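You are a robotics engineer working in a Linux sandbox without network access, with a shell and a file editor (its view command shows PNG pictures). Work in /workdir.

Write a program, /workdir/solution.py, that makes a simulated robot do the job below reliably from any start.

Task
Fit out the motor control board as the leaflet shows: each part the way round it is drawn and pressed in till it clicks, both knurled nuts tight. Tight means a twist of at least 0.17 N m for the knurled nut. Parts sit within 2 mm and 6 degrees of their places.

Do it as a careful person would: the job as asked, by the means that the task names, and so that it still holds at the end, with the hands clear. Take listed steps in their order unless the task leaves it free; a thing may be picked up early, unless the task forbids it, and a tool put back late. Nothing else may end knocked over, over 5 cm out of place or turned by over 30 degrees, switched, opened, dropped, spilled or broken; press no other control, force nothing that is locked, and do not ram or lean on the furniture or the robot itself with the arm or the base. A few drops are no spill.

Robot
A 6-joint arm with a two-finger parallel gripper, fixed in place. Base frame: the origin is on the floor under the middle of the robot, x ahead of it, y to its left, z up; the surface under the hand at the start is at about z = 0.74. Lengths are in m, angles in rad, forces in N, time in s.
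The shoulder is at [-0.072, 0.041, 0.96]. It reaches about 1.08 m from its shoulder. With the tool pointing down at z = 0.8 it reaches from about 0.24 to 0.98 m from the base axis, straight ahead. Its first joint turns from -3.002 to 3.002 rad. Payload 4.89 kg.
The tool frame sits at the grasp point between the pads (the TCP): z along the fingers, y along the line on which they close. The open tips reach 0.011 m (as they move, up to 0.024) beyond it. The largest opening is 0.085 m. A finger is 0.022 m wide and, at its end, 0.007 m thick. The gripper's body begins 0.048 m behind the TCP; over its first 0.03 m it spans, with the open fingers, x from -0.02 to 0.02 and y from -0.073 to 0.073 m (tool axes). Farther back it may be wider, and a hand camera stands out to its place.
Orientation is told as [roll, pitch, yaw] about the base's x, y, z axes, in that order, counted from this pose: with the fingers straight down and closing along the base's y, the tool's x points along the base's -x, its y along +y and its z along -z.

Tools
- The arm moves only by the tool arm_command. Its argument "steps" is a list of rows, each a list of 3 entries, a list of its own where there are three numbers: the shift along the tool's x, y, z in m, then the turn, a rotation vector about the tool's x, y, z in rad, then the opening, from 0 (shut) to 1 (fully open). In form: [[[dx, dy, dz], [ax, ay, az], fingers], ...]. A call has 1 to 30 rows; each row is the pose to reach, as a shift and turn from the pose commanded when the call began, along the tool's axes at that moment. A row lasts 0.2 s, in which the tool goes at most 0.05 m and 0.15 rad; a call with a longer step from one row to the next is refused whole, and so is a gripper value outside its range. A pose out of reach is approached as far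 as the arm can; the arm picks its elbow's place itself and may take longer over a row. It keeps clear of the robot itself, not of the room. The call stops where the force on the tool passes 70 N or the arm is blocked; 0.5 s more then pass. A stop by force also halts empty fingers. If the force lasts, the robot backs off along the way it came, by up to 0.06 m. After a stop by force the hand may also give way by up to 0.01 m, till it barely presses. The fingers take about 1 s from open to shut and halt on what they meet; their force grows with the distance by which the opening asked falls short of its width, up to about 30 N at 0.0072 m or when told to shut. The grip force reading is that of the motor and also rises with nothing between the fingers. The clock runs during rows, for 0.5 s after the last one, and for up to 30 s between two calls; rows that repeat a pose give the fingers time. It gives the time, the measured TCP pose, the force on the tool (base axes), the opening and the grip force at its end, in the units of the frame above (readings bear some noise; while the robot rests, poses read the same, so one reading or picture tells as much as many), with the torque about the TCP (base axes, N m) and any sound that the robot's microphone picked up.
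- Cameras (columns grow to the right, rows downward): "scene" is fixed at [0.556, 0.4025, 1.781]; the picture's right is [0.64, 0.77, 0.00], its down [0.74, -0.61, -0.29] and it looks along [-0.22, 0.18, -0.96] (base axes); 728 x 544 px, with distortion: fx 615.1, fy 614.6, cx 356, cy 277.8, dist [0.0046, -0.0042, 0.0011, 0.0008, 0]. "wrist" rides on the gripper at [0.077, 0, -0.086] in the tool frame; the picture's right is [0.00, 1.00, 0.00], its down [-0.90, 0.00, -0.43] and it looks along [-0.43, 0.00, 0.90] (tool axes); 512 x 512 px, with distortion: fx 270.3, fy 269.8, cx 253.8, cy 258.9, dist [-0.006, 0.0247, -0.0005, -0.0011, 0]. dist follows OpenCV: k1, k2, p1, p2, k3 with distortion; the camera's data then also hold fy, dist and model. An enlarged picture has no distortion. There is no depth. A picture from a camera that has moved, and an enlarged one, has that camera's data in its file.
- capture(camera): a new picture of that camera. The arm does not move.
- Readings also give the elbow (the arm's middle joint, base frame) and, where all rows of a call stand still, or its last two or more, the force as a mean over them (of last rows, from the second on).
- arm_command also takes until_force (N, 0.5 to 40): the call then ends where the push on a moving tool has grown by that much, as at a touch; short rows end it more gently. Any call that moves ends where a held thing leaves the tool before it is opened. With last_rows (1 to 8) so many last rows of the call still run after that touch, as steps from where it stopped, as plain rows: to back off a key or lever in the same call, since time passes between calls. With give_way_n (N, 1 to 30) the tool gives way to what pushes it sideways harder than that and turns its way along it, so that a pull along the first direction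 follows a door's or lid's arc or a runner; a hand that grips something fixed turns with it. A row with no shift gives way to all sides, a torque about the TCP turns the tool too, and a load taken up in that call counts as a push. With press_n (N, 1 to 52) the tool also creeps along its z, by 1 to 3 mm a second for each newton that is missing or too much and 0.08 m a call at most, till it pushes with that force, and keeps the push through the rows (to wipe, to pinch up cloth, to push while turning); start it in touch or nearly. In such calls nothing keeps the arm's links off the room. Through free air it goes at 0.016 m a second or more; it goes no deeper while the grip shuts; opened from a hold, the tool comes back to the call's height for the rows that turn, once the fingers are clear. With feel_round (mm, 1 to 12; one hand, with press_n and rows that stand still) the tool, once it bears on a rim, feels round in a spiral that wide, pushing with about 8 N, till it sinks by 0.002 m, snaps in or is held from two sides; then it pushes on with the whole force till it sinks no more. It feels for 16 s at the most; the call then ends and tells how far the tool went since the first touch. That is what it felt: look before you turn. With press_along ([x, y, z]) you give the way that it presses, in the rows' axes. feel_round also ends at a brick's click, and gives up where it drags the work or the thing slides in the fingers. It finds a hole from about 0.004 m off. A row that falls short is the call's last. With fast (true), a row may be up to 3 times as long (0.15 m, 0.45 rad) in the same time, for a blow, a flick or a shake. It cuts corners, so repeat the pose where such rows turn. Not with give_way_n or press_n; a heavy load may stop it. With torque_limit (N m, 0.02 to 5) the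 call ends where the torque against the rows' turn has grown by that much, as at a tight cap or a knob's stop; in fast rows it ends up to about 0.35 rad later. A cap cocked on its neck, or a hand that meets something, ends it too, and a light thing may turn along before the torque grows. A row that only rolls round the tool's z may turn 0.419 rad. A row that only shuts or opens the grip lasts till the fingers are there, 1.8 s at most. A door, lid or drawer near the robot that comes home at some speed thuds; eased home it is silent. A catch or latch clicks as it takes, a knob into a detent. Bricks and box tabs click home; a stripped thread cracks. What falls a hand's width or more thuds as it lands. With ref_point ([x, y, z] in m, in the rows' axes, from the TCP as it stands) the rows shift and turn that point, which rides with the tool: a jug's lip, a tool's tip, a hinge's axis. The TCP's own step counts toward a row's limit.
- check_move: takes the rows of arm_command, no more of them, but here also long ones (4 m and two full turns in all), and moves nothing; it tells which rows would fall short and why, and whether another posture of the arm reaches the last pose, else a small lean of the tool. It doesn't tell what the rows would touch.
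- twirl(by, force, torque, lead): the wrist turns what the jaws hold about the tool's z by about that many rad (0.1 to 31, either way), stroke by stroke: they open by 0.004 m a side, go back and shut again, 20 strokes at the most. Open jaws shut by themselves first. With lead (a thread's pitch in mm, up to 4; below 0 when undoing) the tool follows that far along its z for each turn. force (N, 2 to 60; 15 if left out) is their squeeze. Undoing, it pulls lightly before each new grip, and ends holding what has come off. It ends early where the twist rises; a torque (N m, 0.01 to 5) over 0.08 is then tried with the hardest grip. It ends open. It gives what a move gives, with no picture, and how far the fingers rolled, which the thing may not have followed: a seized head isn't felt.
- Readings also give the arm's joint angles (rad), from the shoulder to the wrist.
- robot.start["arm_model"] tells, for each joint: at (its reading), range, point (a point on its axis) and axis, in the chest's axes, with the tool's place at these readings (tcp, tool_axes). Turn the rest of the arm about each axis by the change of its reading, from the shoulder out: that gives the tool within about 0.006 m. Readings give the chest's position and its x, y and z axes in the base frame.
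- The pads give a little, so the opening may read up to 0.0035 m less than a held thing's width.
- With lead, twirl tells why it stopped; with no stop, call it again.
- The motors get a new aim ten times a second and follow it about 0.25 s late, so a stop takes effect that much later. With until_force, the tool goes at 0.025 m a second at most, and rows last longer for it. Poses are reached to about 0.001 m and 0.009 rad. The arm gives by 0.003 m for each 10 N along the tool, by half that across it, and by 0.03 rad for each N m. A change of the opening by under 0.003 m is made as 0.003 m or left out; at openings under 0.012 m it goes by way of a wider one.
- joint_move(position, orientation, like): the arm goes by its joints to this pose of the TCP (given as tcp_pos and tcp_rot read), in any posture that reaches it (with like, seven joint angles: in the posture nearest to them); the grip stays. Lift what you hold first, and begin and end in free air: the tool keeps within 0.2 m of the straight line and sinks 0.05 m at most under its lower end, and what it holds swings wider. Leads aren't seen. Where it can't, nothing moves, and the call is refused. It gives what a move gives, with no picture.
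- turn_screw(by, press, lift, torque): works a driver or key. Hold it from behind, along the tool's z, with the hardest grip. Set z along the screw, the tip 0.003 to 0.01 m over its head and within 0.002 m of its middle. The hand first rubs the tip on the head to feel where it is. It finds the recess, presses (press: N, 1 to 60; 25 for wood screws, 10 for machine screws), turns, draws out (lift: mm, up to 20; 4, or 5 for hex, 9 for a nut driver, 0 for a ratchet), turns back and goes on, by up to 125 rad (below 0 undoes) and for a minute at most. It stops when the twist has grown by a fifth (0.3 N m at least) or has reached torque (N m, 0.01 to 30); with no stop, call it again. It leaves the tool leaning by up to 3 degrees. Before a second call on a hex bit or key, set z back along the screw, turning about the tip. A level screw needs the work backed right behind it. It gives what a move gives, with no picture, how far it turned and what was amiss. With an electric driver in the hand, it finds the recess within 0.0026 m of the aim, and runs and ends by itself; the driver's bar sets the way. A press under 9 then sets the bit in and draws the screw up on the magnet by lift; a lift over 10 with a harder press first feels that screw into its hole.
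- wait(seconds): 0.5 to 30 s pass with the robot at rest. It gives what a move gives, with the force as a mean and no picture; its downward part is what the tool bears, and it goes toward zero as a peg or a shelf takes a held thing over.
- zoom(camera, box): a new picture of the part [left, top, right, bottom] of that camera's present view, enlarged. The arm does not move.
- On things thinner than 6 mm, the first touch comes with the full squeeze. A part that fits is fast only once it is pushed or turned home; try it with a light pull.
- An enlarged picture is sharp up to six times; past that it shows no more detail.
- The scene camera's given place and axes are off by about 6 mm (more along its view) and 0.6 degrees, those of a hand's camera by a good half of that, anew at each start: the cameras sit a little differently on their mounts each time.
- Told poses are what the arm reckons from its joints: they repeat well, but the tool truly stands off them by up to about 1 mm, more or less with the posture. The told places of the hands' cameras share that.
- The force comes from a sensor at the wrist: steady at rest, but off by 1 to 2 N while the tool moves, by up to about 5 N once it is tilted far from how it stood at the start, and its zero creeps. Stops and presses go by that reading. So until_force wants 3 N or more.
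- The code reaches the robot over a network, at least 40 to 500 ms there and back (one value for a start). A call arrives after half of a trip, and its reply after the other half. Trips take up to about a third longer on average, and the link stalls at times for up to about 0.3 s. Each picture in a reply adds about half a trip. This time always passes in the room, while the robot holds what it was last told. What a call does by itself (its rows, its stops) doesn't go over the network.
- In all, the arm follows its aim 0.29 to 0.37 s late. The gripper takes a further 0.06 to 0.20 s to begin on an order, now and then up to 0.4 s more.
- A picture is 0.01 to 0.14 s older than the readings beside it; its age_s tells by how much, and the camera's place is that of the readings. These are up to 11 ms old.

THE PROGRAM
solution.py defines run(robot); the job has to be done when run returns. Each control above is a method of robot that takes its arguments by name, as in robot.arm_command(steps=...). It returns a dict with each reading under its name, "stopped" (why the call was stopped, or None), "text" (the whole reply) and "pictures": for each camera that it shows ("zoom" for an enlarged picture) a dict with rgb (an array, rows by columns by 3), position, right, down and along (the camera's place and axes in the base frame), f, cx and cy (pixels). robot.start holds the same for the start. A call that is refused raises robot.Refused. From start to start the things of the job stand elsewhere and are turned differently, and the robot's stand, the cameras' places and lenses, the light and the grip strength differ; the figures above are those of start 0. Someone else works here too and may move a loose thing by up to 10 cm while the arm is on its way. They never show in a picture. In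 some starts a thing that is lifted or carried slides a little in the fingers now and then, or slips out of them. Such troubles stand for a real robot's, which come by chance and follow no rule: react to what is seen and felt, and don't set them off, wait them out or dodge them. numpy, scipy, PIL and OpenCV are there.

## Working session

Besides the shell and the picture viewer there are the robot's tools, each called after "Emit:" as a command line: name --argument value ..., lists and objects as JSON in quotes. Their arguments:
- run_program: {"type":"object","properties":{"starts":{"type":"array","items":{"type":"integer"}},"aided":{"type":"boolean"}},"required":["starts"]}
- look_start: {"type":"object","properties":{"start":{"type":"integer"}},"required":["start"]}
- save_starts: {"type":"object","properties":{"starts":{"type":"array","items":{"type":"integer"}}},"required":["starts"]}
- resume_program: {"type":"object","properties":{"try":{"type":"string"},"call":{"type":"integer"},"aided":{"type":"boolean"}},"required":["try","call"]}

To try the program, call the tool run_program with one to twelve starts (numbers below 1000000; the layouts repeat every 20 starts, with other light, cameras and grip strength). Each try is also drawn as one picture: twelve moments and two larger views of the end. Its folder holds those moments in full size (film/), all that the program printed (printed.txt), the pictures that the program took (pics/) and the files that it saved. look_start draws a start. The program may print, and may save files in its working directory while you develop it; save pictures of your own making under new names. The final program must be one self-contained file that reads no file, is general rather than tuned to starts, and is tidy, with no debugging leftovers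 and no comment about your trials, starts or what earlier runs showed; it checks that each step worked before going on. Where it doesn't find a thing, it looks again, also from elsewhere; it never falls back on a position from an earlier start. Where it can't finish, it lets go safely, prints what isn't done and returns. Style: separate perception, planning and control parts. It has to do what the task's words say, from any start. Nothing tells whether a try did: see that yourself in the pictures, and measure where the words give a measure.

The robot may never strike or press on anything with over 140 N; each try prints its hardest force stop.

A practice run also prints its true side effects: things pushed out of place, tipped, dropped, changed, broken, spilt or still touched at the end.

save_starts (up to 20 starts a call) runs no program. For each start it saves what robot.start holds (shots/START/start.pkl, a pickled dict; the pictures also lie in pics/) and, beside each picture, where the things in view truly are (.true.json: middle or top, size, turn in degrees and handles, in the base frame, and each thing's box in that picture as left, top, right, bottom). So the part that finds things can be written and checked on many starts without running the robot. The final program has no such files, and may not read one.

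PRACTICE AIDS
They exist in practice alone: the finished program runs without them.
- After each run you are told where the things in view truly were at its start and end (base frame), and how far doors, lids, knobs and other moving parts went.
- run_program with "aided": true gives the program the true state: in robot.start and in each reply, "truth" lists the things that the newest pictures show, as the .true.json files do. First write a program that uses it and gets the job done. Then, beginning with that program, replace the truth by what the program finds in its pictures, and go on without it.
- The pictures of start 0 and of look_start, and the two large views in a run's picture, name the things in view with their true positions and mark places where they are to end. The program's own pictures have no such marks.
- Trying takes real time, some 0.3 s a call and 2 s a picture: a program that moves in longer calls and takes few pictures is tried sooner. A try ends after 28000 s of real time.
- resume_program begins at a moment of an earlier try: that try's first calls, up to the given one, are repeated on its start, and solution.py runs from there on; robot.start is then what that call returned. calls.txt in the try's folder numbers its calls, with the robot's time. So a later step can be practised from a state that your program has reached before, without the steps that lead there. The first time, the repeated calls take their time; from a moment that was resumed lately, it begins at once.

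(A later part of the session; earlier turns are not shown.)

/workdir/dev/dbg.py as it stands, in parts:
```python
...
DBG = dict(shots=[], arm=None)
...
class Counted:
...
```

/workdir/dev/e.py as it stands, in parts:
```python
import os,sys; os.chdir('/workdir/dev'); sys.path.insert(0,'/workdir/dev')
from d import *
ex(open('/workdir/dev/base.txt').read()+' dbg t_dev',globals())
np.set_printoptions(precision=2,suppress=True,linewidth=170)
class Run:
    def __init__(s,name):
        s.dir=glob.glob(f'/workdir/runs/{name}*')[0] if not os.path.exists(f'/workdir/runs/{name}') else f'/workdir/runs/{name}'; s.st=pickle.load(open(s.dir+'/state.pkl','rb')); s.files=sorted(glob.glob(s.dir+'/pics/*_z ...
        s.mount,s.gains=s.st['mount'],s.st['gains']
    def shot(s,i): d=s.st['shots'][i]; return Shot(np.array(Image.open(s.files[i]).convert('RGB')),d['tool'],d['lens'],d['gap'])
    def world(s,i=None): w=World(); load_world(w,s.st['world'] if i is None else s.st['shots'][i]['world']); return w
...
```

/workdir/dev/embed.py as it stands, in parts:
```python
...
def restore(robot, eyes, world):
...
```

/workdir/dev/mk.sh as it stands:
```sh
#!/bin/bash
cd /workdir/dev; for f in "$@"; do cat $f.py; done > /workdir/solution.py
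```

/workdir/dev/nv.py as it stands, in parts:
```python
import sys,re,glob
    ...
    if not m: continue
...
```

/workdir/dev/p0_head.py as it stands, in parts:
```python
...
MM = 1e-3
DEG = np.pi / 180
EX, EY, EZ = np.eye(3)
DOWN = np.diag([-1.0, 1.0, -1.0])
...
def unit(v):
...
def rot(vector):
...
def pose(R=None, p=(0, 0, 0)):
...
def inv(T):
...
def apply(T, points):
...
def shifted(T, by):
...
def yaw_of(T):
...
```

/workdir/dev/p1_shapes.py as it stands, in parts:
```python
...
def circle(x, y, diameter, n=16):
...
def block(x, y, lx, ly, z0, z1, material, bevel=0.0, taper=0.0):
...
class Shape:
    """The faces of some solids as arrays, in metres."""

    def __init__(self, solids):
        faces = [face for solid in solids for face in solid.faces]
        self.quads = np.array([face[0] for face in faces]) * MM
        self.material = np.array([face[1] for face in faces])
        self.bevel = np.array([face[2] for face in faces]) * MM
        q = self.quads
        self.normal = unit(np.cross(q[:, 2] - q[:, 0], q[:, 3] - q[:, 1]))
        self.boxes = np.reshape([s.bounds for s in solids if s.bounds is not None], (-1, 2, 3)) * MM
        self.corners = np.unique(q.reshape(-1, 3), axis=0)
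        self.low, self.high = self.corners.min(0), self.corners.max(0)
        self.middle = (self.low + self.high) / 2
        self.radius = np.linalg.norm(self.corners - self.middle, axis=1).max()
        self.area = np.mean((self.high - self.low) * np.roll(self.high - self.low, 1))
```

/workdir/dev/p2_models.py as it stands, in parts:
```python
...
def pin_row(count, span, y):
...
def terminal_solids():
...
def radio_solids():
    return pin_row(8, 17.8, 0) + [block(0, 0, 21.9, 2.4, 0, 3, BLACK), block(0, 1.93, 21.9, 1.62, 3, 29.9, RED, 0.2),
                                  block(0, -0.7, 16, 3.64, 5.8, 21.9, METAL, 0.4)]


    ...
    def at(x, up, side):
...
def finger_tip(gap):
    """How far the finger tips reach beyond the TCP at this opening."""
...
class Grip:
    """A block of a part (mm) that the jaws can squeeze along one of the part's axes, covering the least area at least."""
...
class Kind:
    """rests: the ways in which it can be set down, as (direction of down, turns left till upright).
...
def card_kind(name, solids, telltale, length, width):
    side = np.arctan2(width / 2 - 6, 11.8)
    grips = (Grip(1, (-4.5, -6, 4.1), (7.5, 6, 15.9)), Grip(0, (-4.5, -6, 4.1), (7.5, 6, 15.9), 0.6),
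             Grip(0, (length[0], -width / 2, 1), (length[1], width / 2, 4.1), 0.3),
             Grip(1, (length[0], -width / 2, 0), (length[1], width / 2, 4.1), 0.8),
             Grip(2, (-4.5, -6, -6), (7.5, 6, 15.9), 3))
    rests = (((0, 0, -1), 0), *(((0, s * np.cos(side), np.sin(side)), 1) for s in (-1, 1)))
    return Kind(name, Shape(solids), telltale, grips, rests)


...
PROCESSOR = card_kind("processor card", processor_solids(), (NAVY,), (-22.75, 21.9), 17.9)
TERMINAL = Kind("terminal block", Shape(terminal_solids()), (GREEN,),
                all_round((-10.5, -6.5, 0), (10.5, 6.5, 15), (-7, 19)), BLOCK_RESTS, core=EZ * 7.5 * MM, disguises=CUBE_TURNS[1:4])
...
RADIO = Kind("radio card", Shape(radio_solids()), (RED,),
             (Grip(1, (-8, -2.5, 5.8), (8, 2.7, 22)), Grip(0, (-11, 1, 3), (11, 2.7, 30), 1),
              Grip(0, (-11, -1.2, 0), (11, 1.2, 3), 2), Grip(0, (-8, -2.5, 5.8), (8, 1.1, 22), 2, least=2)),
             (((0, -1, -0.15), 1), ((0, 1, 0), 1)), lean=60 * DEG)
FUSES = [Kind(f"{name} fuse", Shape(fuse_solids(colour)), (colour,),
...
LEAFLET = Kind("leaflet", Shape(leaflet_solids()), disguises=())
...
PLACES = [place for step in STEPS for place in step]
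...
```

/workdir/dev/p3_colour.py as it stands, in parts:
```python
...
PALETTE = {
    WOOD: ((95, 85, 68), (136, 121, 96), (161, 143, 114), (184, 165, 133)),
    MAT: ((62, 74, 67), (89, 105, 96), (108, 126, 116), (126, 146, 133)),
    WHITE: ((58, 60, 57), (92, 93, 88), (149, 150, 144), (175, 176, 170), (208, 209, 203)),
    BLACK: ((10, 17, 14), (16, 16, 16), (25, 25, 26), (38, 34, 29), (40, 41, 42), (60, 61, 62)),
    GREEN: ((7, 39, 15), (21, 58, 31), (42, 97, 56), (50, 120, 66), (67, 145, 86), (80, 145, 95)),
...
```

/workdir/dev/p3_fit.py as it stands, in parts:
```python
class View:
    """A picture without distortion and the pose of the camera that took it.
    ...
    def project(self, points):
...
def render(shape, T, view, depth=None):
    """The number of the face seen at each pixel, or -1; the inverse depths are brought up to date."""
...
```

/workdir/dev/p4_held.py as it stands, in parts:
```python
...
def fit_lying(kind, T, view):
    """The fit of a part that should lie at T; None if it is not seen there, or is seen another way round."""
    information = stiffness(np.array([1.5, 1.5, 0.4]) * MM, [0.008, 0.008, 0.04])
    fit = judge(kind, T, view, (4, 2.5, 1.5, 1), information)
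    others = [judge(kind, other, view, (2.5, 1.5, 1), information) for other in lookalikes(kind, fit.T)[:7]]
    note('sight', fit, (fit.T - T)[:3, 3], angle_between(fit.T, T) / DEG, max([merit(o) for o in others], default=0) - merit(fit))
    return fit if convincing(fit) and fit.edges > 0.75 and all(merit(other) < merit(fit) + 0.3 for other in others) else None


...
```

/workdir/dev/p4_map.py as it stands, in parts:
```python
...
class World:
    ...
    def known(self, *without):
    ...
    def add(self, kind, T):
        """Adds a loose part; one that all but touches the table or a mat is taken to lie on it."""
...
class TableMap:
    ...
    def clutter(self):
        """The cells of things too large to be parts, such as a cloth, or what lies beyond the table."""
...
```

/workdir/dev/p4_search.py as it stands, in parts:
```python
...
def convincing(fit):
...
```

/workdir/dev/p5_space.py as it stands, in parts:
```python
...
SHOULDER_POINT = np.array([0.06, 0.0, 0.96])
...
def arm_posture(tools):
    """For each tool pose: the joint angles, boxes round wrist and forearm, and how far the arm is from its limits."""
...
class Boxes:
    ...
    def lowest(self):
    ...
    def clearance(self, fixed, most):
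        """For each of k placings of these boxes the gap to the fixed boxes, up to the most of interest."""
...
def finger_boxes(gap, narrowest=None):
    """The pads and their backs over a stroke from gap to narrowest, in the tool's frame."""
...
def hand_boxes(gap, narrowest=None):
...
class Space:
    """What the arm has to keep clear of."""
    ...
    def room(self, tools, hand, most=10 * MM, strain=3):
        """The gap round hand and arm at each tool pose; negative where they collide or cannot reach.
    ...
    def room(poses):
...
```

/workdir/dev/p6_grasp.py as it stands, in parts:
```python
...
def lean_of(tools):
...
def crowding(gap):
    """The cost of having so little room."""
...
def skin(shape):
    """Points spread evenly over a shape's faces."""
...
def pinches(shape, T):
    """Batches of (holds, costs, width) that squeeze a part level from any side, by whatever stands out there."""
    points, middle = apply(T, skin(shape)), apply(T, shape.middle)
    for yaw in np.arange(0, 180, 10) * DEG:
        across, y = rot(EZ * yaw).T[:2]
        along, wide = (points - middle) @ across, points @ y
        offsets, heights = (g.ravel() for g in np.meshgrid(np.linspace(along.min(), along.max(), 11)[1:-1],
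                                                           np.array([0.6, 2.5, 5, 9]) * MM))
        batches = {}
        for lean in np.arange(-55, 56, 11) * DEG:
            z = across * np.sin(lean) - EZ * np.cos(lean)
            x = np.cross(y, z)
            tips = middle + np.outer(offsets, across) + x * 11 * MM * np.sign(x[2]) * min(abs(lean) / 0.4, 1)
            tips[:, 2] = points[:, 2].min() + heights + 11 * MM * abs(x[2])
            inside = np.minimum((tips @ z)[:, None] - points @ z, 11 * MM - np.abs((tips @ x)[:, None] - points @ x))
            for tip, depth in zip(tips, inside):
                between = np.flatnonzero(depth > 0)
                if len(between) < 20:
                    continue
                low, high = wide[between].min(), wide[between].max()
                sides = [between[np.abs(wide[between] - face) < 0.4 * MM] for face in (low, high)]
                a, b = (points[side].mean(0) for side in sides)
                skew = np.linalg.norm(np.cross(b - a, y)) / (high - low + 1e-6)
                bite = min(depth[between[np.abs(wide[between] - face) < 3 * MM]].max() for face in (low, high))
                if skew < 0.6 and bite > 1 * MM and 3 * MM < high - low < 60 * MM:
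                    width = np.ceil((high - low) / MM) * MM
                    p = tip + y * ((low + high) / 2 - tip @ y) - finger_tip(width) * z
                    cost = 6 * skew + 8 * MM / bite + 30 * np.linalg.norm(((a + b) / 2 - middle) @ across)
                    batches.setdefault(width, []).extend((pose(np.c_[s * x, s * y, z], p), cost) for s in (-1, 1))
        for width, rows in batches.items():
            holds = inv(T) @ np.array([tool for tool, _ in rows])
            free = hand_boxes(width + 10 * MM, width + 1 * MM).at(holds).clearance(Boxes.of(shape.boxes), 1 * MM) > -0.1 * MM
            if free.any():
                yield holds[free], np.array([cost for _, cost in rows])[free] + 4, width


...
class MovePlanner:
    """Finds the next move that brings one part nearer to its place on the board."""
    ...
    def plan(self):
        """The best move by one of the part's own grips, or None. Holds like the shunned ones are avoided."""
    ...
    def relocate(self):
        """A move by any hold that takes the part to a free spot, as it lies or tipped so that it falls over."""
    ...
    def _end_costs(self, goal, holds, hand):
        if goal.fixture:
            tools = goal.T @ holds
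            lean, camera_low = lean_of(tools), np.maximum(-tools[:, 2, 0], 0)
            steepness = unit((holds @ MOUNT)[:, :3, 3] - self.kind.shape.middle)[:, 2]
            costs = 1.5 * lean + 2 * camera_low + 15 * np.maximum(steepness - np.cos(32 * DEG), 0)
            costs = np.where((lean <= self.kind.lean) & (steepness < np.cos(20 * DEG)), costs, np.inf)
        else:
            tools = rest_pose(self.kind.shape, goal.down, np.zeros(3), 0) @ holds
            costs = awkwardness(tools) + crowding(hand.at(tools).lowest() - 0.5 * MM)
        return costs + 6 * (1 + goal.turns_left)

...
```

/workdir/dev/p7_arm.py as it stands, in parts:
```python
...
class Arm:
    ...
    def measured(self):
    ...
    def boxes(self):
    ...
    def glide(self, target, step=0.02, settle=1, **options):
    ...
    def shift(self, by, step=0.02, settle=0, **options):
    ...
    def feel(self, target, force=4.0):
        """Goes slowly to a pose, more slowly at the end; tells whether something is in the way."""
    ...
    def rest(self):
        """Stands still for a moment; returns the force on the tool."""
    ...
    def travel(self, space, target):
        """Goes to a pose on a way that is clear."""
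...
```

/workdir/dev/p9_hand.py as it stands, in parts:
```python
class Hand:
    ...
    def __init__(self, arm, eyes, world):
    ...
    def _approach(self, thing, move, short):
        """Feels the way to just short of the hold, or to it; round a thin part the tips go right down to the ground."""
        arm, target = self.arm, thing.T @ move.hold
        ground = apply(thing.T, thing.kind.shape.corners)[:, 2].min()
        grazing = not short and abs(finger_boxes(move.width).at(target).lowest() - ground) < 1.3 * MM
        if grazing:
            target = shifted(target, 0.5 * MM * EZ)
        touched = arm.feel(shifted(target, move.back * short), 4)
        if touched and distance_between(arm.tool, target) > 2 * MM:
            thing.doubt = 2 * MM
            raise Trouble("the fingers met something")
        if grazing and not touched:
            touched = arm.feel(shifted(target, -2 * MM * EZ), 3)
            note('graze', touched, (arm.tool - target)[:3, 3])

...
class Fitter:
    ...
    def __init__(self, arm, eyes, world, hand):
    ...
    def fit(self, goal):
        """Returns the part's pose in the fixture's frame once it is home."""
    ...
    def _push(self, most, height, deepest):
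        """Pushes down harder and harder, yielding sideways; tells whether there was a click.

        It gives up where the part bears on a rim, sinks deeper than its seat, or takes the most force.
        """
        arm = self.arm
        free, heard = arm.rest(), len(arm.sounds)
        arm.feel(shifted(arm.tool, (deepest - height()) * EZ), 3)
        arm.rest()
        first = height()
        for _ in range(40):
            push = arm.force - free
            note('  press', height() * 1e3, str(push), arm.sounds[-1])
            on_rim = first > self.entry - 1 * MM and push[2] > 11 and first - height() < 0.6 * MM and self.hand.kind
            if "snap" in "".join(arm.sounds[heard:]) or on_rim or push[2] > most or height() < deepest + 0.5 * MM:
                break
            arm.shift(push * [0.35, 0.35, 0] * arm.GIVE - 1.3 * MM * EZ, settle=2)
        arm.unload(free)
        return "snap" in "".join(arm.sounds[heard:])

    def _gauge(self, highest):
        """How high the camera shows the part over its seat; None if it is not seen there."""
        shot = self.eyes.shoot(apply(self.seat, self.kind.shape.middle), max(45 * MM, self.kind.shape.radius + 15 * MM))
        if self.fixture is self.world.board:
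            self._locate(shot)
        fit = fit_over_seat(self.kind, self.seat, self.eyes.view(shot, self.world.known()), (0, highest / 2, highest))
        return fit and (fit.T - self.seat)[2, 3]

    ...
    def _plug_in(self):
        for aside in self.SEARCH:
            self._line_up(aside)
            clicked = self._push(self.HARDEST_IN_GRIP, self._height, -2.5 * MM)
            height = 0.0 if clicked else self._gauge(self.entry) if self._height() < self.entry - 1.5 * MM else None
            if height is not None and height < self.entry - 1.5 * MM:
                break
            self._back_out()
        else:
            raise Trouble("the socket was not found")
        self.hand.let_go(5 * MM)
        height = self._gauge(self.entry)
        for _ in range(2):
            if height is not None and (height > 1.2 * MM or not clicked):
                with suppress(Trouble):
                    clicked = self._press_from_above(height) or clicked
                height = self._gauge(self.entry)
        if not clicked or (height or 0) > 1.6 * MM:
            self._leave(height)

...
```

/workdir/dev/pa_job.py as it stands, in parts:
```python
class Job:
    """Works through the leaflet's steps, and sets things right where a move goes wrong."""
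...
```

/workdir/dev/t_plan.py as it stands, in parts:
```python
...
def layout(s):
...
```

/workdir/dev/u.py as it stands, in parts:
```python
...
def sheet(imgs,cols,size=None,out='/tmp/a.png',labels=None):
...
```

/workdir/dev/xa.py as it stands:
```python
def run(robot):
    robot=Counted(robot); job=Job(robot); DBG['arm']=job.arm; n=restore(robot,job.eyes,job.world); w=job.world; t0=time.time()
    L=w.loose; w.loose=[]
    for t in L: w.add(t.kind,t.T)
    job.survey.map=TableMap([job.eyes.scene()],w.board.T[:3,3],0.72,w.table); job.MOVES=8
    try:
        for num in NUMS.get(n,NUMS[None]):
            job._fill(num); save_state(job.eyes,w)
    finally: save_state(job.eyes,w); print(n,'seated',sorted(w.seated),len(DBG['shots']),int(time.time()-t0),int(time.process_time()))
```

View /tmp/a.png

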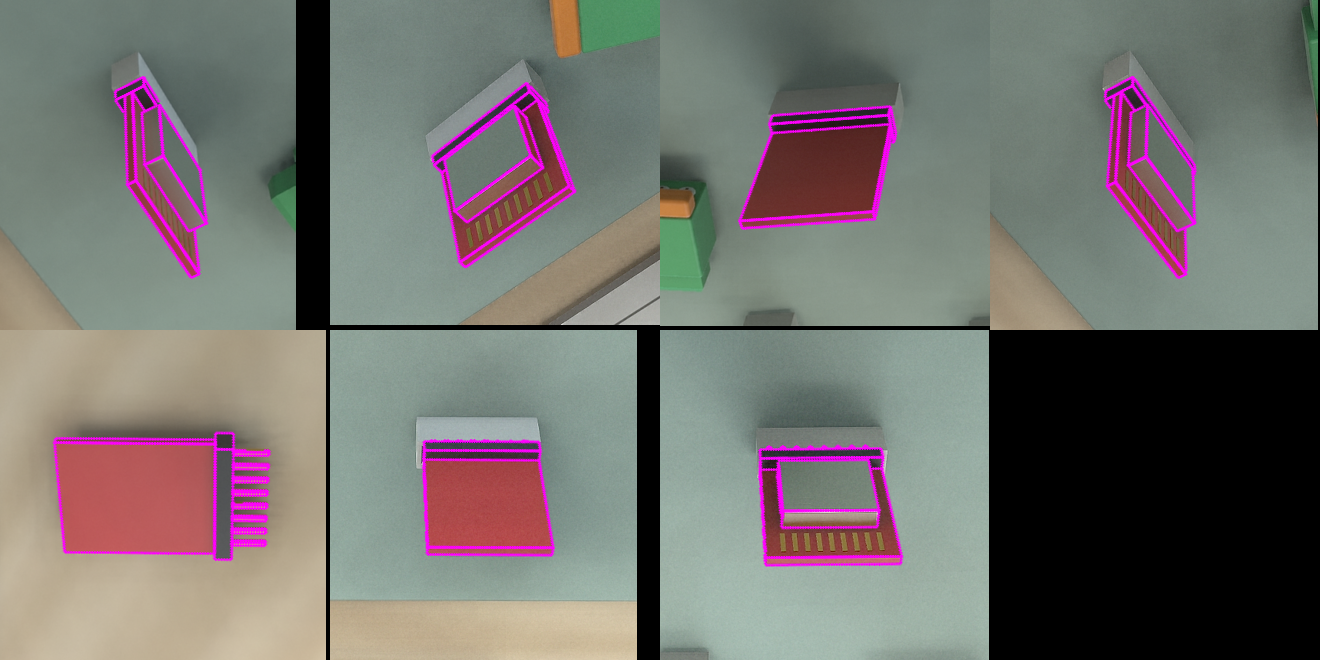

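```bash
cd /workdir/dev; python3 - <<'E'
def sub(f,a,b):
    s=open(f).read(); assert s.count(a)==1,(f,a,s.count(a)); open(f,'w').write(s.replace(a,b))
sub('p2_models.py','''    return pin_row(8, 17.8, 0) + [block(0, 0, 21.9, 2.4, 0, 3, BLACK), block(0, 1.93, 21.9, 1.62, 3, 29.9, RED, 0.2),
                                  block(0, -0.7, 16, 3.64, 5.8, 21.9, METAL, 0.4)]''','''    return pin_row(8, 17.9, 0) + [block(0, 0, 21.9, 5.8, 0, 3, BLACK), block(0, 0, 21.9, 1.62, 3, 29.9, RED, 0.2),
                                  block(0, -2.6, 16, 3.58, 5.8, 21.9, METAL, 0.4)]''')
sub('p2_models.py','''             (Grip(1, (-8, -2.5, 5.8), (8, 2.7, 22)), Grip(0, (-11, 1, 3), (11, 2.7, 30), 1),
              Grip(0, (-11, -1.2, 0), (11, 1.2, 3), 2), Grip(0, (-8, -2.5, 5.8), (8, 1.1, 22), 2, least=2)),
             (((0, -1, -0.15), 1), ((0, 1, 0), 1)), lean=60 * DEG)''','''             (Grip(1, (-8, -4.4, 5.8), (8, 0.8, 22)), Grip(0, (-11, -0.8, 3), (11, 0.8, 30), 1),
              Grip(0, (-11, -2.9, 0), (11, 2.9, 3), 2), Grip(0, (-8, -4.4, 5.8), (8, -0.8, 22), 2, least=2)),
             (((0, -1, 0), 1), ((0, 1, 0.08), 1)), lean=60 * DEG)''')
sub('p1_shapes.py','''    def __init__(self, solids):
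        faces = [face for solid in solids for face in solid.faces]
        self.quads = np.array([face[0] for face in faces]) * MM''','''    def __init__(self, solids, scale=1.0):
        faces = [face for solid in solids for face in solid.faces]
        self.quads = np.array([face[0] for face in faces]) * MM * scale''')
sub('p2_models.py','Kind(name, Shape(solids), telltale, grips, rests)','Kind(name, Shape(solids, 1.007), telltale, grips, rests)')
sub('p2_models.py','Shape(terminal_solids())','Shape(terminal_solids(), 1.002)')
sub('p4_held.py','convincing(fit) and fit.edges > 0.75 and all','convincing(fit) and fit.edges > 0.66 and all')
sub('p9_hand.py','push[2] > 11 and','push[2] > 18 and')
sub('p9_hand.py','''        """How high the camera shows the part over its seat; None if it is not seen there."""''','''        """How high the camera shows the part, at its higher end, over its seat; None if it is not seen there."""''')
sub('p9_hand.py','''        return fit and (fit.T - self.seat)[2, 3]''','''        return fit and (fit.T - self.seat)[2, 3] + max(abs(fit.T[2, 0]) - 2 * DEG, 0) * self.kind.shape.high[0]''')
sub('p9_hand.py','(height > 1.2 * MM or not clicked)','(height > 1.7 * MM or not clicked)')
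sub('p9_hand.py','(height or 0) > 1.6 * MM','(height or 0) > 1.9 * MM')
sub('xa.py','for t in L: w.add(t.kind,t.T)','for t in L: w.add(t.kind,t.T@pose(p=(0,1.93*MM*(t.kind is RADIO),0)))')
E
cat t_plan.py; cat t_mc.py | head -40
```

```text
exec(open('/workdir/dev/e.py').read())
from scipy.spatial import ConvexHull
EMB=pickle.load(open('embedded.pkl','rb'))
def way(w,A,B,boxes,tag,without=()):
    t0=time.time(); p=plan_way(Space(w),A,B,boxes)
    if p is None:
        sp=Space(w); print('      NO WAY',tag,A[:3,3],B[:3,3],'lean %.0f %.0f'%(lean_of(A)/DEG,lean_of(B)/DEG),'room',sp.room([A,B],boxes,.03)*1e3,*arm_posture(np.array([A,B]))[0],arm_posture(np.array([A,B]))[2]*1e3); return ''
    h=max(T[2,3] for T in p)-w.table
    return (' %s^%.0f'%(tag,h*1e3) if h>.15 else '')+(' SLOW%.0f'%(time.time()-t0) if time.time()-t0>2 else '')
def stable(kind):
    P=kind.shape.corners; H=ConvexHull(P); c=np.average(kind.shape.boxes.mean(1),0,np.prod(np.ptp(kind.shape.boxes,axis=1),1)); out=[]
    for eq in np.unique(np.round(H.equations,5),axis=0):
        n,d=eq[:3],eq[3]; q=c-(c@n+d)*n
        m=(H.equations[:,:3]@q+H.equations[:,3]); oth=H.equations[:,:3]@n<.9999
        if m.max()<2e-5 and not any(n@o>.98 for o in out): out.append(unit(n))
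    return out
def fall(kind,T,w):
    d=-T[2,:3]; S=stable(kind); S=[x for x in S if x@d<.8 or True]; 
    flat=[np.array(x[0],float) for x in kind.rests]; n=max(flat+[x for x in S if x@d>.9],key=lambda x:unit(x)@d)
    R=turn_onto(T[:3,:3]@unit(n),-EZ)@T[:3,:3]; m=apply(T,kind.shape.middle); U=pose(R,m-R@kind.shape.middle)
    return shifted(U,EZ*(w.table-apply(U,kind.shape.corners)[:,2].min()))
def fit_place(w,num,tool):
    kind,place=PLACES[num]; line_=kind.name.split()[0][:4]+':'; n=0
    for k in range(6):
        ps=[(MovePlanner(w,t,place),t) for t in w.loose if t.kind is kind]; t0=time.time()
        opts=[(p.plan(),t) for p,t in ps]; opts=[o for o in opts if o[0]] or [o for o in [(p.relocate(),t) for p,t in ps] if o[0]]
        if not opts:
            t=ps[0][1]; w.loose.remove(t); w.seated[num]=place; return line_+' NO PLAN %s down %s'%(t.middle,-t.T[2,:3]),n,tool
        m,t=min(opts,key=lambda o:o[0].cost); a,b=t.T@m.hold,m.goal.T@m.hold; n+=1
        line_+='[%s%.0f>%.0f%s c%.1f'%('' if m.opening-m.width>.009 else '!'*(1+(m.opening-m.width<.005)),np.sign(a[2,0])*lean_of(a)/DEG,np.sign(b[2,0])*lean_of(b)/DEG,'H' if m.goal.fixture and m.goal.turns_left==0 else {3:' RELOC',4:' RELOC-TIP'}.get(m.goal.turns_left,''),m.cost-6*(1+m.goal.turns_left))
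        if time.time()-t0>4: line_+=' T%.0f'%(time.time()-t0)
        line_+=way(w,tool,shifted(a,m.back*STAND_OFF),hand_boxes(m.opening),'to'); w.loose.remove(t)
        line_+=way(w,shifted(a,LIFT*EZ),shifted(b,(HOVER if m.goal.fixture else LIFT)*EZ),hand_boxes(m.width)+Boxes.of(kind.shape.boxes).at(inv(m.hold)),'carry')+']'
        tool=shifted(b,LIFT*EZ)
        if m.goal.turns_left<0: w.seated[num]=inv(w.board.T)@m.goal.T; return line_,n,tool
        w.add(kind,fall(kind,m.goal.T,w) if m.goal.turns_left==TIPPED else m.goal.T)
    return line_+' NO END',n,tool
def layout(s):
    w=World(); load_world(w,EMB[s]['world']); w.spots=EMB[s]['spots']; L=w.loose; w.loose=[]
    for t in L: w.add(t.kind,t.T)
    return w
if __name__=='__main__' and sys.argv[1:]:
  for s in map(int,sys.argv[1:]):
    w=layout(s); tool=pose(DOWN,[.5,.3,1.]); out=[]; T0=time.time(); N=0
    for num in range(len(PLACES)):
        l,n,tool=fit_place(w,num,tool); out.append(l); N+=n
    print(s,'%d moves %.0fs'%(N,time.time()-T0),' '.join(l for l in out if 'NO' in l or 'RELOC' in l or 'SLOW' in l or (l[:4] in ('yell','blue','red:','radi'))),flush=True)
import sys; args=sys.argv[1:]; sys.argv=sys.argv[:1]
exec(open('/workdir/dev/t_plan.py').read())
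rng=np.random.default_rng(int(args[0])); nums=[int(a) for a in args[2:]] or [1,5,8,9,10,11,12,13,14,15]
for it in range(int(args[1])):
    s=rng.integers(18); w=layout(s); num=nums[it%len(nums)]; kind=PLACES[num][0]
    for k in range(num):
        w.loose.remove([t for t in w.loose if t.kind is PLACES[k][0]][0]); w.seated[k]=PLACES[k][1]
    old=[t for t in w.loose if t.kind is kind]; w.loose=[t for t in w.loose if t.kind is not kind]
    S=stable(kind); sp=Space(w)
    while True:
        down=S[rng.integers(len(S))]; p=old[0].middle+np.r_[rng.uniform(-.08,.08,2),0]; ok=False
        for z in (0,8*MM):
            T=rest_pose(kind.shape,down,np.r_[p[:2],w.table+z],rng.uniform(0,7))
            over=any(np.all(np.abs(apply(inv(w.fixtures[m].T),p)[:2])<[.115,.105]) for m in MATS)
            if over==(z>0) and Boxes.of(kind.shape.boxes).at(shifted(T,.3*MM*EZ)[None]).clearance(sp.boxes,.01)[0]>0: ok=True; break
        if ok and np.hypot(*(p-SHOULDER_POINT)[:2])<1.0: break
    w.add(kind,T); l,n,_=fit_place(w,num,pose(DOWN,[.5,.3,1.]))
    if 'NO' in l or n>3 or 'SLOW' in l: print(s,'board',apply(inv(w.board.T),p)[:2]*1e3,'r %.2f'%np.hypot(*(p-SHOULDER_POINT)[:2]),'down',down,l,flush=True)
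print('done')
```

```bash
cd /workdir/dev; sed -i 's/    for t in L: w.add(t.kind,t.T)$/    for t in L: w.add(t.kind,t.T@pose(p=(0,1.93*MM*(t.kind is RADIO),0)))/' t_plan.py; cat > t_far.py <<'E'
import sys; args=sys.argv[1:]; sys.argv=sys.argv[:1]
exec(open('/workdir/dev/t_plan.py').read())
def draw(w,c,half=.2,n=420,extra=()):
    v=View(np.zeros((n,n,3)),pose(np.diag([1,-1,-1]),np.r_[c[:2],20.74]),20*n/2/half,n/2,n/2); im=np.full((n,n,3),(164,146,116),np.uint8); dep=np.zeros((n,n),np.float32)
    for s,T in w.known()+list(extra):
        ids=render(s,T,v,dep); im[ids>=0]=np.array([PALETTE[m][-2] for m in range(20)],np.uint8)[s.material[ids[ids>=0]]]
    for r in (.85,.9,.95,1.): cv2.circle(im,tuple(int(x) for x in v.project(np.r_[SHOULDER_POINT[:2],.74])),int(r*n/2/half),(255,255,255),1)
    return im
if __name__=='__main__':
  ims=[]
  for s in map(int,args):
    w=layout(s)
    for k in range(10): w.loose.remove([t for t in w.loose if t.kind is PLACES[k][0]][0]); w.seated[k]=PLACES[k][1]
    c=None
    for num in (10,11,12,13,14):
        kind,place=PLACES[num]; t=[t for t in w.loose if t.kind is kind][0]; m=MovePlanner(w,t,place).plan()
        if not m: c=t.middle; print(s,kind.name,'no plan',t.middle*1e3,'r %.3f'%np.hypot(*(t.middle-SHOULDER_POINT)[:2]),-t.T[2,:3]); im=draw(w,c,.15,330); cv2.putText(im,str(s),(5,20),0,.7,(0,0,0),2); ims.append(im)
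  sheet(ims,4)
E
OMP_NUM_THREADS=1 python3 t_far.py 0 6 8 9 11 14 16 17
```

```text
0 fan bridge no plan [624.98 895.51 747.97] r 1.059 [ 0.  0. -1.]
6 blue fuse no plan [526.09 267.19 743.23] r 0.537 [-0.    1.   -0.06]
8 yellow fuse no plan [981.17 260.98 742.09] r 0.957 [ 0.01  1.   -0.06]
9 red fuse no plan [968.57 346.68 742.05] r 0.972 [ 0.   -1.   -0.06]
11 red fuse no plan [ 868.26 -466.86  743.08] r 0.933 [-0.    1.   -0.05]
14 yellow fuse no plan [641.62 802.14 750.32] r 0.991 [ 0.02 -1.   -0.06]
14 red fuse no plan [579.11 878.43 742.24] r 1.020 [-0.    1.   -0.04]
16 yellow fuse no plan [613.69 865.31 746.29] r 1.027 [ 0.   -0.93  0.38]
16 blue fuse no plan [425.44 699.92 749.8 ] r 0.790 [0. 0. 1.]
17 red fuse no plan [1014.72  278.92  742.01] r 0.995 [ 0.01 -1.   -0.05]
```

View /tmp/a.png

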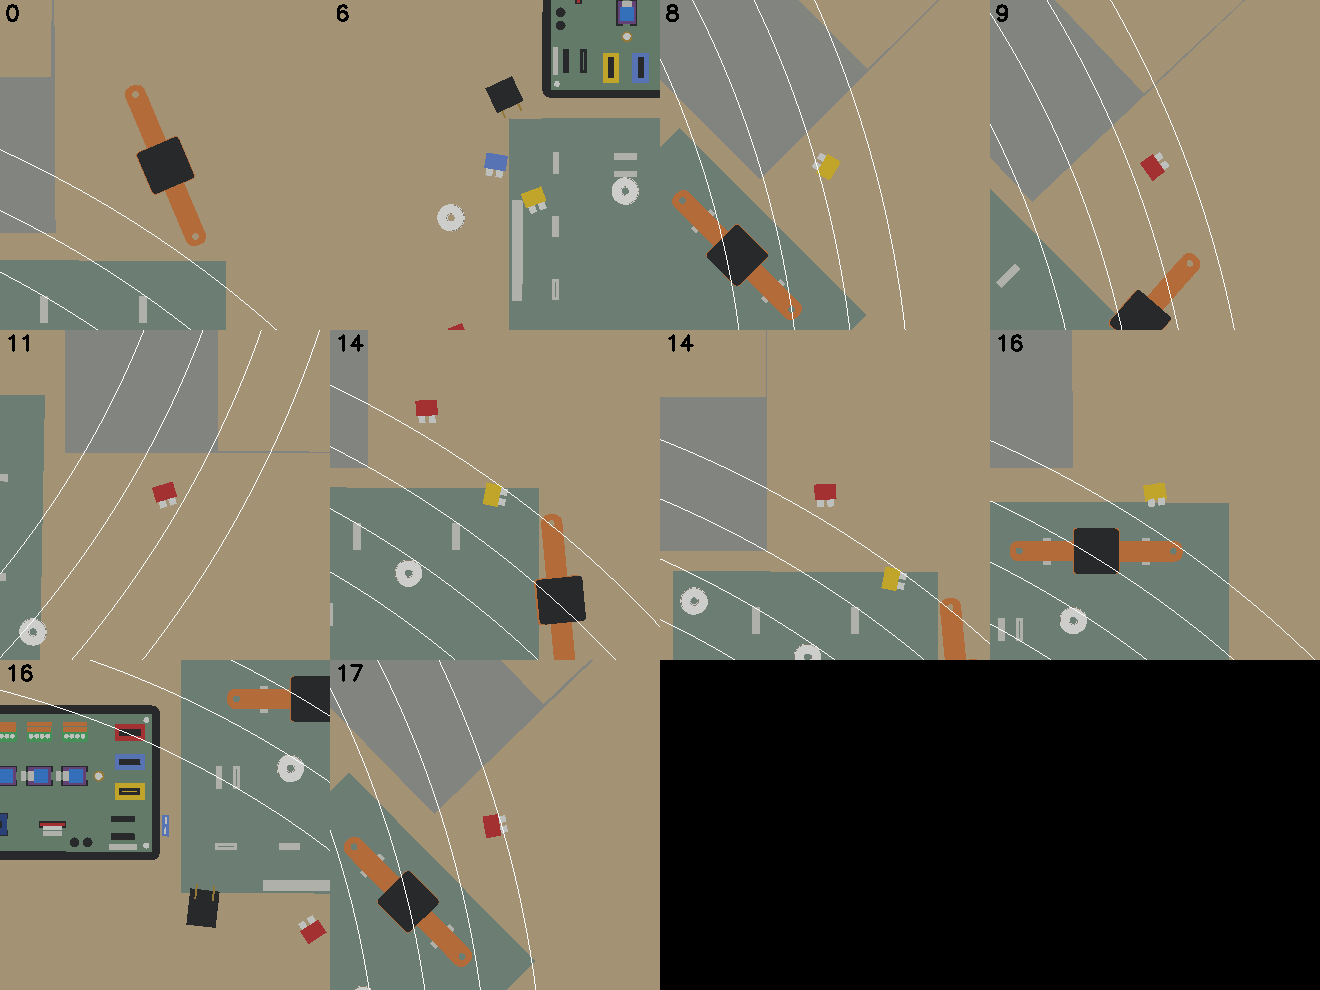

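```bash
cd /workdir/dev; cat > t_pinch.py <<'E'
import sys; args=sys.argv[1:]; sys.argv=sys.argv[:1]; __name__='x'
exec(open('/workdir/dev/t_far.py').read().replace("args=sys.argv[1:];",""))
ims=[]
for s in map(int,args):
    w=layout(s)
    for k in range(10): w.loose.remove([t for t in w.loose if t.kind is PLACES[k][0]][0]); w.seated[k]=PLACES[k][1]
    for num in (10,11,12,13,14):
        kind,place=PLACES[num]; t=[t for t in w.loose if t.kind is kind][0]; P=MovePlanner(w,t,place); m=P.plan()
        if not m:
            m=P.relocate()
            if not m: print(s,kind.name,'NONE'); continue
            tool=t.T@m.hold; pts=apply(inv(m.hold),skin(kind.shape)); d=np.minimum(finger_tip(m.width)-pts[:,2],11*MM-np.abs(pts[:,0])); b=d>0
            lo,hi=pts[b,1].min(),pts[b,1].max(); bites=[d[b&(np.abs(pts[:,1]-f)<1*MM)].max()*1e3 for f in (lo,hi)]
            low=finger_boxes(m.width).at(tool).lowest()-apply(t.T,kind.shape.corners)[:,2].min()
            print(s,kind.name,'lean %.0f roll %.0f width %.0f open %.0f tips %.1f bites %.1f %.1f cost %.1f left %d'%(lean_of(tool)/DEG,np.arcsin(tool[2,1])/DEG,m.width*1e3,m.opening*1e3,low*1e3,*bites,m.cost-6*(1+m.goal.turns_left),m.goal.turns_left),'closing in part',m.hold[:3,1])
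        w.loose.remove(t); w.seated[num]=place
E
OMP_NUM_THREADS=1 python3 t_pinch.py 0 6 8 9 > /tmp/o1 & OMP_NUM_THREADS=1 python3 t_pinch.py 11 14 16 17 >/tmp/o2; wait; cat /tmp/o1 /tmp/o2
```

```text
0 fan bridge lean 44 roll 0 width 47 open 57 tips 9.0 bites 0.2 0.4 cost 9.2 left 3 closing in part [0.68 0.73 0.  ]
6 blue fuse lean 22 roll 0 width 9 open 19 tips 2.5 bites 0.0 0.1 cost 10.1 left 3 closing in part [0.65 0.05 0.75]
8 yellow fuse lean 44 roll 0 width 15 open 25 tips 2.5 bites 1.4 1.6 cost 13.3 left 3 closing in part [-0.36  0.06  0.93]
9 red fuse lean 44 roll 0 width 16 open 26 tips 2.5 bites 1.4 0.6 cost 12.6 left 3 closing in part [ 0.58  0.05 -0.81]
11 red fuse lean 44 roll 0 width 16 open 26 tips 2.5 bites 1.2 1.8 cost 12.3 left 3 closing in part [-0.55  0.04  0.83]
14 yellow fuse lean 22 roll -0 width 14 open 24 tips 2.5 bites 1.8 2.6 cost 10.3 left 3 closing in part [ 0.03 -0.06  1.  ]
14 red fuse lean 52 roll 0 width 19 open 25 tips 0.7 bites 2.6 2.6 cost 4.3 left 4 closing in part [1. 0. 0.]
16 yellow fuse lean 33 roll 0 width 20 open 30 tips 5.3 bites 2.3 2.0 cost 9.8 left 3 closing in part [-0.99 -0.06 -0.14]
16 blue fuse lean 40 roll -0 width 19 open 29 tips 2.7 bites 5.4 5.4 cost 2.4 left 4 closing in part [1. 0. 0.]
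17 red fuse lean 44 roll 0 width 16 open 26 tips 2.5 bites 2.3 1.2 cost 12.3 left 3 closing in part [ 0.5   0.05 -0.87]
```

```bash
cd /workdir/dev; python3 - <<'E'
def sub(f,a,b):
    s=open(f).read(); assert s.count(a)==1,(f,a,s.count(a)); open(f,'w').write(s.replace(a,b))
sub('p6_grasp.py','np.array([0.6, 2.5, 5, 9]) * MM','np.array([0.8, 2.5, 5, 9]) * MM')
sub('p6_grasp.py','if skew < 0.6 and bite','if skew < 0.8 and bite')
sub('p6_grasp.py','cost = 6 * skew + 8 * MM / bite + 30 * np.linalg.norm(((a + b) / 2 - middle) @ across)','cost = 3 * skew + (6 * MM / bite) ** 2 + 5 * abs(((a + b) / 2 - middle) @ across) / shape.radius')
E
OMP_NUM_THREADS=1 python3 t_pinch.py 0 6 8 9 > /tmp/o1 & OMP_NUM_THREADS=1 python3 t_pinch.py 11 14 16 17 >/tmp/o2; wait; cat /tmp/o1 /tmp/o2
```

```text
0 fan bridge lean 44 roll 0 width 47 open 57 tips 9.0 bites 0.2 0.4 cost 14.8 left 3 closing in part [0.68 0.73 0.  ]
6 blue fuse lean 0 roll 0 width 14 open 24 tips 2.5 bites 2.0 3.3 cost 14.4 left 3 closing in part [0.01 0.06 1.  ]
8 yellow fuse lean 55 roll 0 width 18 open 28 tips 0.8 bites 0.4 2.2 cost 13.6 left 4 closing in part [-0.36  0.06  0.93]
9 red fuse lean 55 roll 0 width 22 open 32 tips 0.8 bites 0.5 1.8 cost 16.0 left 4 closing in part [ 0.83  0.04 -0.56]
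11 red fuse lean 44 roll 0 width 16 open 26 tips 2.5 bites 1.2 1.8 cost 25.4 left 3 closing in part [-0.55  0.04  0.83]
14 yellow fuse lean 33 roll 0 width 20 open 30 tips 0.8 bites 3.2 2.4 cost 11.2 left 4 closing in part [ 0.98  0.03 -0.2 ]
14 red fuse lean 52 roll 0 width 19 open 25 tips 0.7 bites 2.6 2.6 cost 4.3 left 4 closing in part [1. 0. 0.]
16 yellow fuse lean 33 roll 0 width 22 open 32 tips 1.1 bites 3.0 4.0 cost 11.5 left 3 closing in part [-0.95 -0.12 -0.29]
16 blue fuse lean 40 roll -0 width 19 open 29 tips 2.7 bites 5.4 5.4 cost 2.4 left 4 closing in part [1. 0. 0.]
17 red fuse lean 44 roll -0 width 18 open 28 tips 0.8 bites 2.5 1.1 cost 14.3 left 4 closing in part [-0.5  -0.05  0.87]
```

```bash
cd /workdir/dev; cat > xb.py <<'E'
def run(robot):
    robot=Counted(robot); job=Job(robot); DBG['arm']=job.arm; n=restore(robot,job.eyes,job.world); w=job.world; arm=job.arm
    spot=w.spots[0]; out=unit((spot-SHOULDER_POINT)*[1,1,0]); yaw=np.arctan2(out[1],out[0])
    arm.opening=.02
    for lean,roll in ((0,0),(20,0),(45,0),(60,0),(-45,0),(0,0),(0,25)):
        R=rot(EZ*(yaw+np.pi/2))@rot(EY*-lean*DEG)@rot(EX*roll*DEG)@DOWN
        T=pose(R,spot); T=shifted(T,EZ*(w.table-finger_boxes(.02).at(T).lowest()))
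        try:
            arm.travel(Space(w),shifted(T,.03*EZ)); arm.glide(shifted(T,.004*EZ),.005); free=arm.rest()
            t=arm.feel(shifted(T,-.008*EZ),3); arm.rest(); a=finger_boxes(arm.gap).at(arm.measured()).lowest()-w.table; f=arm.force-free
            arm.shift(-.002*EZ,settle=3); b=finger_boxes(arm.gap).at(arm.measured()).lowest()-w.table
            print(lean,roll,t,'%.2f %.2f gap %.1f'%(a*1e3,b*1e3,arm.gap*1e3),f,arm.force-free); arm.shift(.03*EZ)
        except Trouble as e: print(lean,roll,e)
E
./mk.sh $(cat base.txt) dbg st xb; python3 nv.py 016_start9 | grep -oE "==== [0-9]+ [a-z]+ [a-z]+ lean [^|]*|gripped [^|]*|graze[^|]*|TROUBLE [^|]*|inspect \[[^]]*\]" | tr '\n' '|' | sed 's/====/\n/g' | cut -c1-260
```

```text
 10 yellow fuse lean 57 -30 left -1 True 18.90 22.40 7.35 |graze False [0. 0. -2.] |gripped 18.70 18.90 [0.7 -1.5 3.5] |
 11 blue fuse lean 57 -30 left -1 True 18.90 28.90 7.27 |graze False [0. 0. -2.] |gripped 18.70 18.90 [0.7 -1.5 2.5] |TROUBLE the part sits too far askew in the jaws |inspect [527.2 222.2 748.1]|
 11 blue fuse lean 57 -30 left -1 True 18.90 28.90 7.04 |TROUBLE the part has shifted |inspect [523. 229.5 742.6]|
 11 blue fuse lean 57 -30 left -1 True 18.90 28.90 8.55 |TROUBLE the part has shifted |inspect [523.1 229.4 742.6]|
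 11 blue fuse lean 57 -30 left -1 True 18.90 28.90 10.04 |graze False [0. 0. -2.] |gripped 18.70 18.90 [-1.3 -0. 1.2] |TROUBLE the part sits too far askew in the jaws |inspect [527.2 222.2 748. ]|
 11 blue fuse lean 57 -30 left -1 True 18.90 28.90 7.07 |TROUBLE the part has shifted |inspect [529.5 220.1 742.6]|
 11 blue fuse lean 57 -30 left -1 True 18.90 28.90 8.57 |TROUBLE the part has shifted |
 12 red fuse lean 44 44 left 3 False 16.00 26.00 32.82 |gripped 0.00 16.00 [-0.4 -0.5 2.3] |TROUBLE the jaws did not close on the part |inspect [968. 347. 742.3]|
 12 red fuse lean 44 44 left 3 False 22.00 32.00 32.45 |TROUBLE the part has shifted |inspect [981. 347.2 741.1]|
 12 red fuse lean -33 -33 left 3 False 20.00 30.00 32.66 |gripped 0.00 20.00 [-0.2 -0.8 -0.1] |TROUBLE the jaws did not close on the part |inspect [980.9 347.3 741.4]|
 12 red fuse lean 22 22 left 3 False 23.00 33.00 31.75 |gripped 0.00 23.00 [-0.2 -0.5 0.1] |TROUBLE the jaws did not close on the part |inspect [979.8 328.1 741.5]|
 12 red fuse lean -22 -22 left 3 False 20.00 30.00 31.77 |gripped 0.00 20.00 [-0.2 -0.8 2.2] |TROUBLE the jaws did not close on the part |inspect [979.7 328.2 741.9]|
 12 red fuse lean -42 45 left 0 True 18.90 28.90 10.68 |graze False [0. 0. -2.] |gripped 18.70 18.90 [0.8 -1.9 2.8] |TROUBLE the red fuse is not home|
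```

Emit:
run_program --starts '[0]'

```text
start 0: the program ran to its end; ended at 101 s after 57 calls; force stops 0; side effects: none; picture: runs/018_start0/film.png
truly, at the start (base frame, m): control board chassis middle [0.315, 0.688, 0.771], turned 0.0 degrees; fan bridge middle [0.622, 0.818, 0.755], turned 108.0 degrees; motor driver middle [-0.012, 0.608, 0.756], turned 118.0 degrees; terminal block middle [0.006, 0.682, 0.754], turned -71.0 degrees; motor driver middle [0.02, 0.601, 0.756], turned -65.0 degrees; terminal block middle [0.12, 0.651, 0.754], turned -159.0 degrees; motor driver middle [0.404, 0.581, 0.751], turned 111.0 degrees; terminal block middle [0.106, 0.725, 0.754], turned -121.0 degrees; motor driver middle [0.195, 0.572, 0.751], turned 107.0 degrees; terminal block middle [0.236, 0.523, 0.746], turned 107.0 degrees; flat fuse middle [0.68, 0.542, 0.742], turned 66.0 degrees; flat fuse middle [0.445, 0.591, 0.75], turned 129.0 degrees; flat fuse middle [0.533, 0.568, 0.742], turned -35.0 degrees; relay middle [0.334, 0.573, 0.753], turned -4.0 degrees; processor card middle [0.024, 0.766, 0.761], turned 0.0 degrees; radio card middle [0.125, 0.765, 0.768], turned 0.0 degrees
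truly, at the end (base frame, m): control board chassis middle [0.315, 0.688, 0.771], turned 0.0 degrees; fan bridge middle [0.622, 0.818, 0.755], turned 108.0 degrees; motor driver middle [-0.012, 0.608, 0.756], turned 118.0 degrees; terminal block middle [0.006, 0.682, 0.754], turned -71.0 degrees; motor driver middle [0.02, 0.601, 0.756], turned -65.0 degrees; terminal block middle [0.12, 0.651, 0.754], turned -159.0 degrees; motor driver middle [0.404, 0.581, 0.751], turned 111.0 degrees; terminal block middle [0.106, 0.725, 0.754], turned -121.0 degrees; motor driver middle [0.195, 0.572, 0.751], turned 107.0 degrees; terminal block middle [0.236, 0.523, 0.746], turned 107.0 degrees; flat fuse middle [0.68, 0.542, 0.742], turned 66.0 degrees; flat fuse middle [0.445, 0.591, 0.75], turned 129.0 degrees; flat fuse middle [0.533, 0.568, 0.742], turned -35.0 degrees; relay middle [0.334, 0.573, 0.753], turned -4.0 degrees; processor card middle [0.024, 0.766, 0.761], turned 0.0 degrees; radio card middle [0.125, 0.765, 0.768], turned 0.0 degrees
0 0 True 0.34 0.26 gap 20.4 [ 0.3 -0.1 -0.2] [-0.1 -0.5  4.1]
20 0 True 0.42 0.30 gap 20.0 [-0.2  0.2 -0.2] [-1.2 -0.4  4.6]
45 0 True 0.56 0.48 gap 20.4 [-0.1  0.1 -0.2] [-1.3 -0.5  5.4]
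60 0 True 6.70 5.78 gap 20.4 [  5.5  -1.1 -11.5] [ 4.2 -0.5 -8.7]
-45 0 True -0.02 -0.11 gap 20.0 [ 0.3 -0.2 -0.2] [-0.1 -1.4  4.6]
0 0 True 0.23 0.15 gap 20.4 [-0.2 -0.1  0. ] [-0.7 -0.5  4.3]
0 25 True -0.67 -1.37 gap 20.0 [0.3 0.  0.7] [0.5 0.7 4. ]
```

```bash
cd /workdir/dev; python3 - <<'E'
def sub(f,a,b):
    s=open(f).read(); assert s.count(a)==1,(f,a,s.count(a)); open(f,'w').write(s.replace(a,b))
sub('p6_grasp.py','crowding(hand.at(tools).lowest() - 0.5 * MM)','crowding(hand.at(tools).lowest())')
sub('p9_hand.py','shifted(target, -2 * MM * EZ), 3)','shifted(target, -4.5 * MM * EZ), 3)')
E
cat > /tmp/q.py <<'E'
import sys; sys.argv=sys.argv[:1]; __name__='x'
exec(open('/workdir/dev/t_far.py').read())
for s,num in ((11,12),(9,12),(8,10),(6,11)):
    w=layout(s)
    for k in range(num): w.loose.remove([t for t in w.loose if t.kind is PLACES[k][0]][0]); w.seated[k]=PLACES[k][1]
    kind,place=PLACES[num]; t=[t for t in w.loose if t.kind is kind][0]; P=MovePlanner(w,t,place)
    print(s,'x axis yaw %.0f'%(yaw_of(t.T)/DEG))
    mid=t.middle
    for lean in (0,11,22,33,44,55):
        row=''
        for yaw in range(0,360,10):
            R=rot(EZ*(yaw*DEG+yaw_of(t.T)))@rot(EY*lean*DEG)@rot(EZ*np.pi*0)@DOWN; best=-1
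            for flip in (0,1):
                T=pose(R@rot(EZ*np.pi*flip),mid); corner=apply(T,[11*MM*np.sign(-T[2,0])*(lean>0),0,finger_tip(.02)]); T=shifted(T,np.r_[mid[:2],w.table+.8*MM]-corner)
                best=max(best,P.space.room(T,hand_boxes(.03,.02))[0])
            row+='#' if best>.5*MM else '.'
        print(lean,row)
E
OMP_NUM_THREADS=1 python3 /tmp/q.py
```

```text
11 x axis yaw 17
0 ....................................
11 ....................................
22 ....................................
33 ....................................
44 .....................#..............
55 .....................#..............
9 x axis yaw -54
0 ....................................
11 ....................................
22 ....................................
33 ....................................
44 ...............................##...
55 ....................................
8 x axis yaw -121
0 ....................................
11 ....................................
22 ....................................
33 ....................................
44 ....................................
55 ...#................................
6 x axis yaw -9
0 .#.................#................
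11 ####..............................##
22 ####...............................#
33 ####...............#...............#
44 ###...............###...............
55 ....................................
```

```bash
cd /workdir/dev; cat > /tmp/q.py <<'E'
import sys; sys.argv=sys.argv[:1]; __name__='x'
exec(open('/workdir/dev/t_far.py').read())
for s,num in ((11,12),(9,12),(8,10)):
    w=layout(s)
    for k in range(num): w.loose.remove([t for t in w.loose if t.kind is PLACES[k][0]][0]); w.seated[k]=PLACES[k][1]
    kind,place=PLACES[num]; t=[t for t in w.loose if t.kind is kind][0]; P=MovePlanner(w,t,place); L=w.fixtures[LEAFLET]
    print(s,'x axis yaw %.0f'%(yaw_of(t.T)/DEG),'in leaflet',apply(inv(L.T),t.middle)*1e3,'clutter',len(w.clutter.half))
    mid=t.middle
    for lean in (0,11,22,33,44,55):
        row=''
        for yaw in range(0,360,10):
            R=rot(EZ*(yaw*DEG+yaw_of(t.T)))@rot(EY*lean*DEG)@DOWN; best=(-1,'R')
            for flip in (0,1):
                T=pose(R@rot(EZ*np.pi*flip),mid); corner=apply(T,[11*MM*np.sign(-T[2,0])*(lean>0),0,finger_tip(.02)]); T=shifted(T,np.r_[mid[:2],w.table+.8*MM]-corner)
                j,arm,slack=arm_posture(T[None]); H=hand_boxes(.03,.02).at(T[None]); lb=L.boxes()
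                if slack[0]<0: continue
                c=[(H.clearance(lb,.01)[0],'h'),(arm.clearance(lb,.01)[0],'a'),(H.lowest()[0]-w.table,'f'),((H+arm).clearance(P.space.boxes,.01)[0]+1e-5,'o')]
                m=min(c); m=(m[0],'#') if m[0]>.0005 else (m[0],m[1].upper() if m[0]<-.008 else m[1])
                best=max(best,m)
            row+=best[1].replace('R','.')
        print('%2d'%lean,row)
E
OMP_NUM_THREADS=1 python3 /tmp/q.py; ls /workdir/runs/014_start11 /workdir/shots/11/pics
```

```text
11 x axis yaw 17 in leaflet [249.42  91.21   0.57] clutter 11
 0 ....................................
11 .......HHHHHHHHHHHHHH...............
22 ......AHHHHHHHHHHHHHHH..............
33 ......HHHHHHHHHHHHHHHH..............
44 ......AHHHHHHHHHHHHHH#..............
55 ......AHHHHHHHHHHHHHh#..............
9 x axis yaw -54 in leaflet [263.59 103.48   2.3 ] clutter 13
 0 ....................................
11 ....................................
22 .....................HHHHHHHHHH.....
33 ....................HHHHHHHHHHHh....
44 ...................HHHHHHHHHHHh##...
55 ...................HHHHHHHHHHHhoo...
8 x axis yaw -121 in leaflet [243.85  50.81   1.54] clutter 11
 0 ....................................
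11 ..............................HHHHH.
22 HHH.......................HHHHHHHHHH
33 HHH......................HHHHHHHHHHH
44 HHhh.....................HHHHHHHHHHH
55 Hhh#.....................HHHHHHHHHHH
/workdir/runs/014_start11:
calls.txt
film
film.png
notes.txt
pics
printed.txt
solution.py
state.pkl
texts.txt

/workdir/shots/11/pics:
000_scene.json
000_scene.png
000_scene.true.json
000_wrist.json
000_wrist.png
000_wrist.true.json
```

Emit:
look_start --start 9

```text
clock: 0.0
tcp_pos: [0.4661, 0.342, 0.9806]
tcp_rot: [0.0, 0.002, 0.0]
contact_force: [0.0, 0.0, 0.0]
wrist_torque: [0.0, 0.0, 0.0]
finger_gap: 0.0851
grasp_force: 0.0
joint angles: [0.445, 0.131, 0.0, 1.855, 1.986, 1.571, 0.445]
elbow: [0.1068, 0.03, 1.3809]
chest position: [-0.0001, -0.0001, 0.9599]
chest axes: [[1.0, 0.0, 0.0], [0.0, 1.0, 0.0], [0.0, 0.0, 1.0]]
pictures: runs/019_start9/pics/000_scene.png, runs/019_start9/pics/000_wrist.png
```

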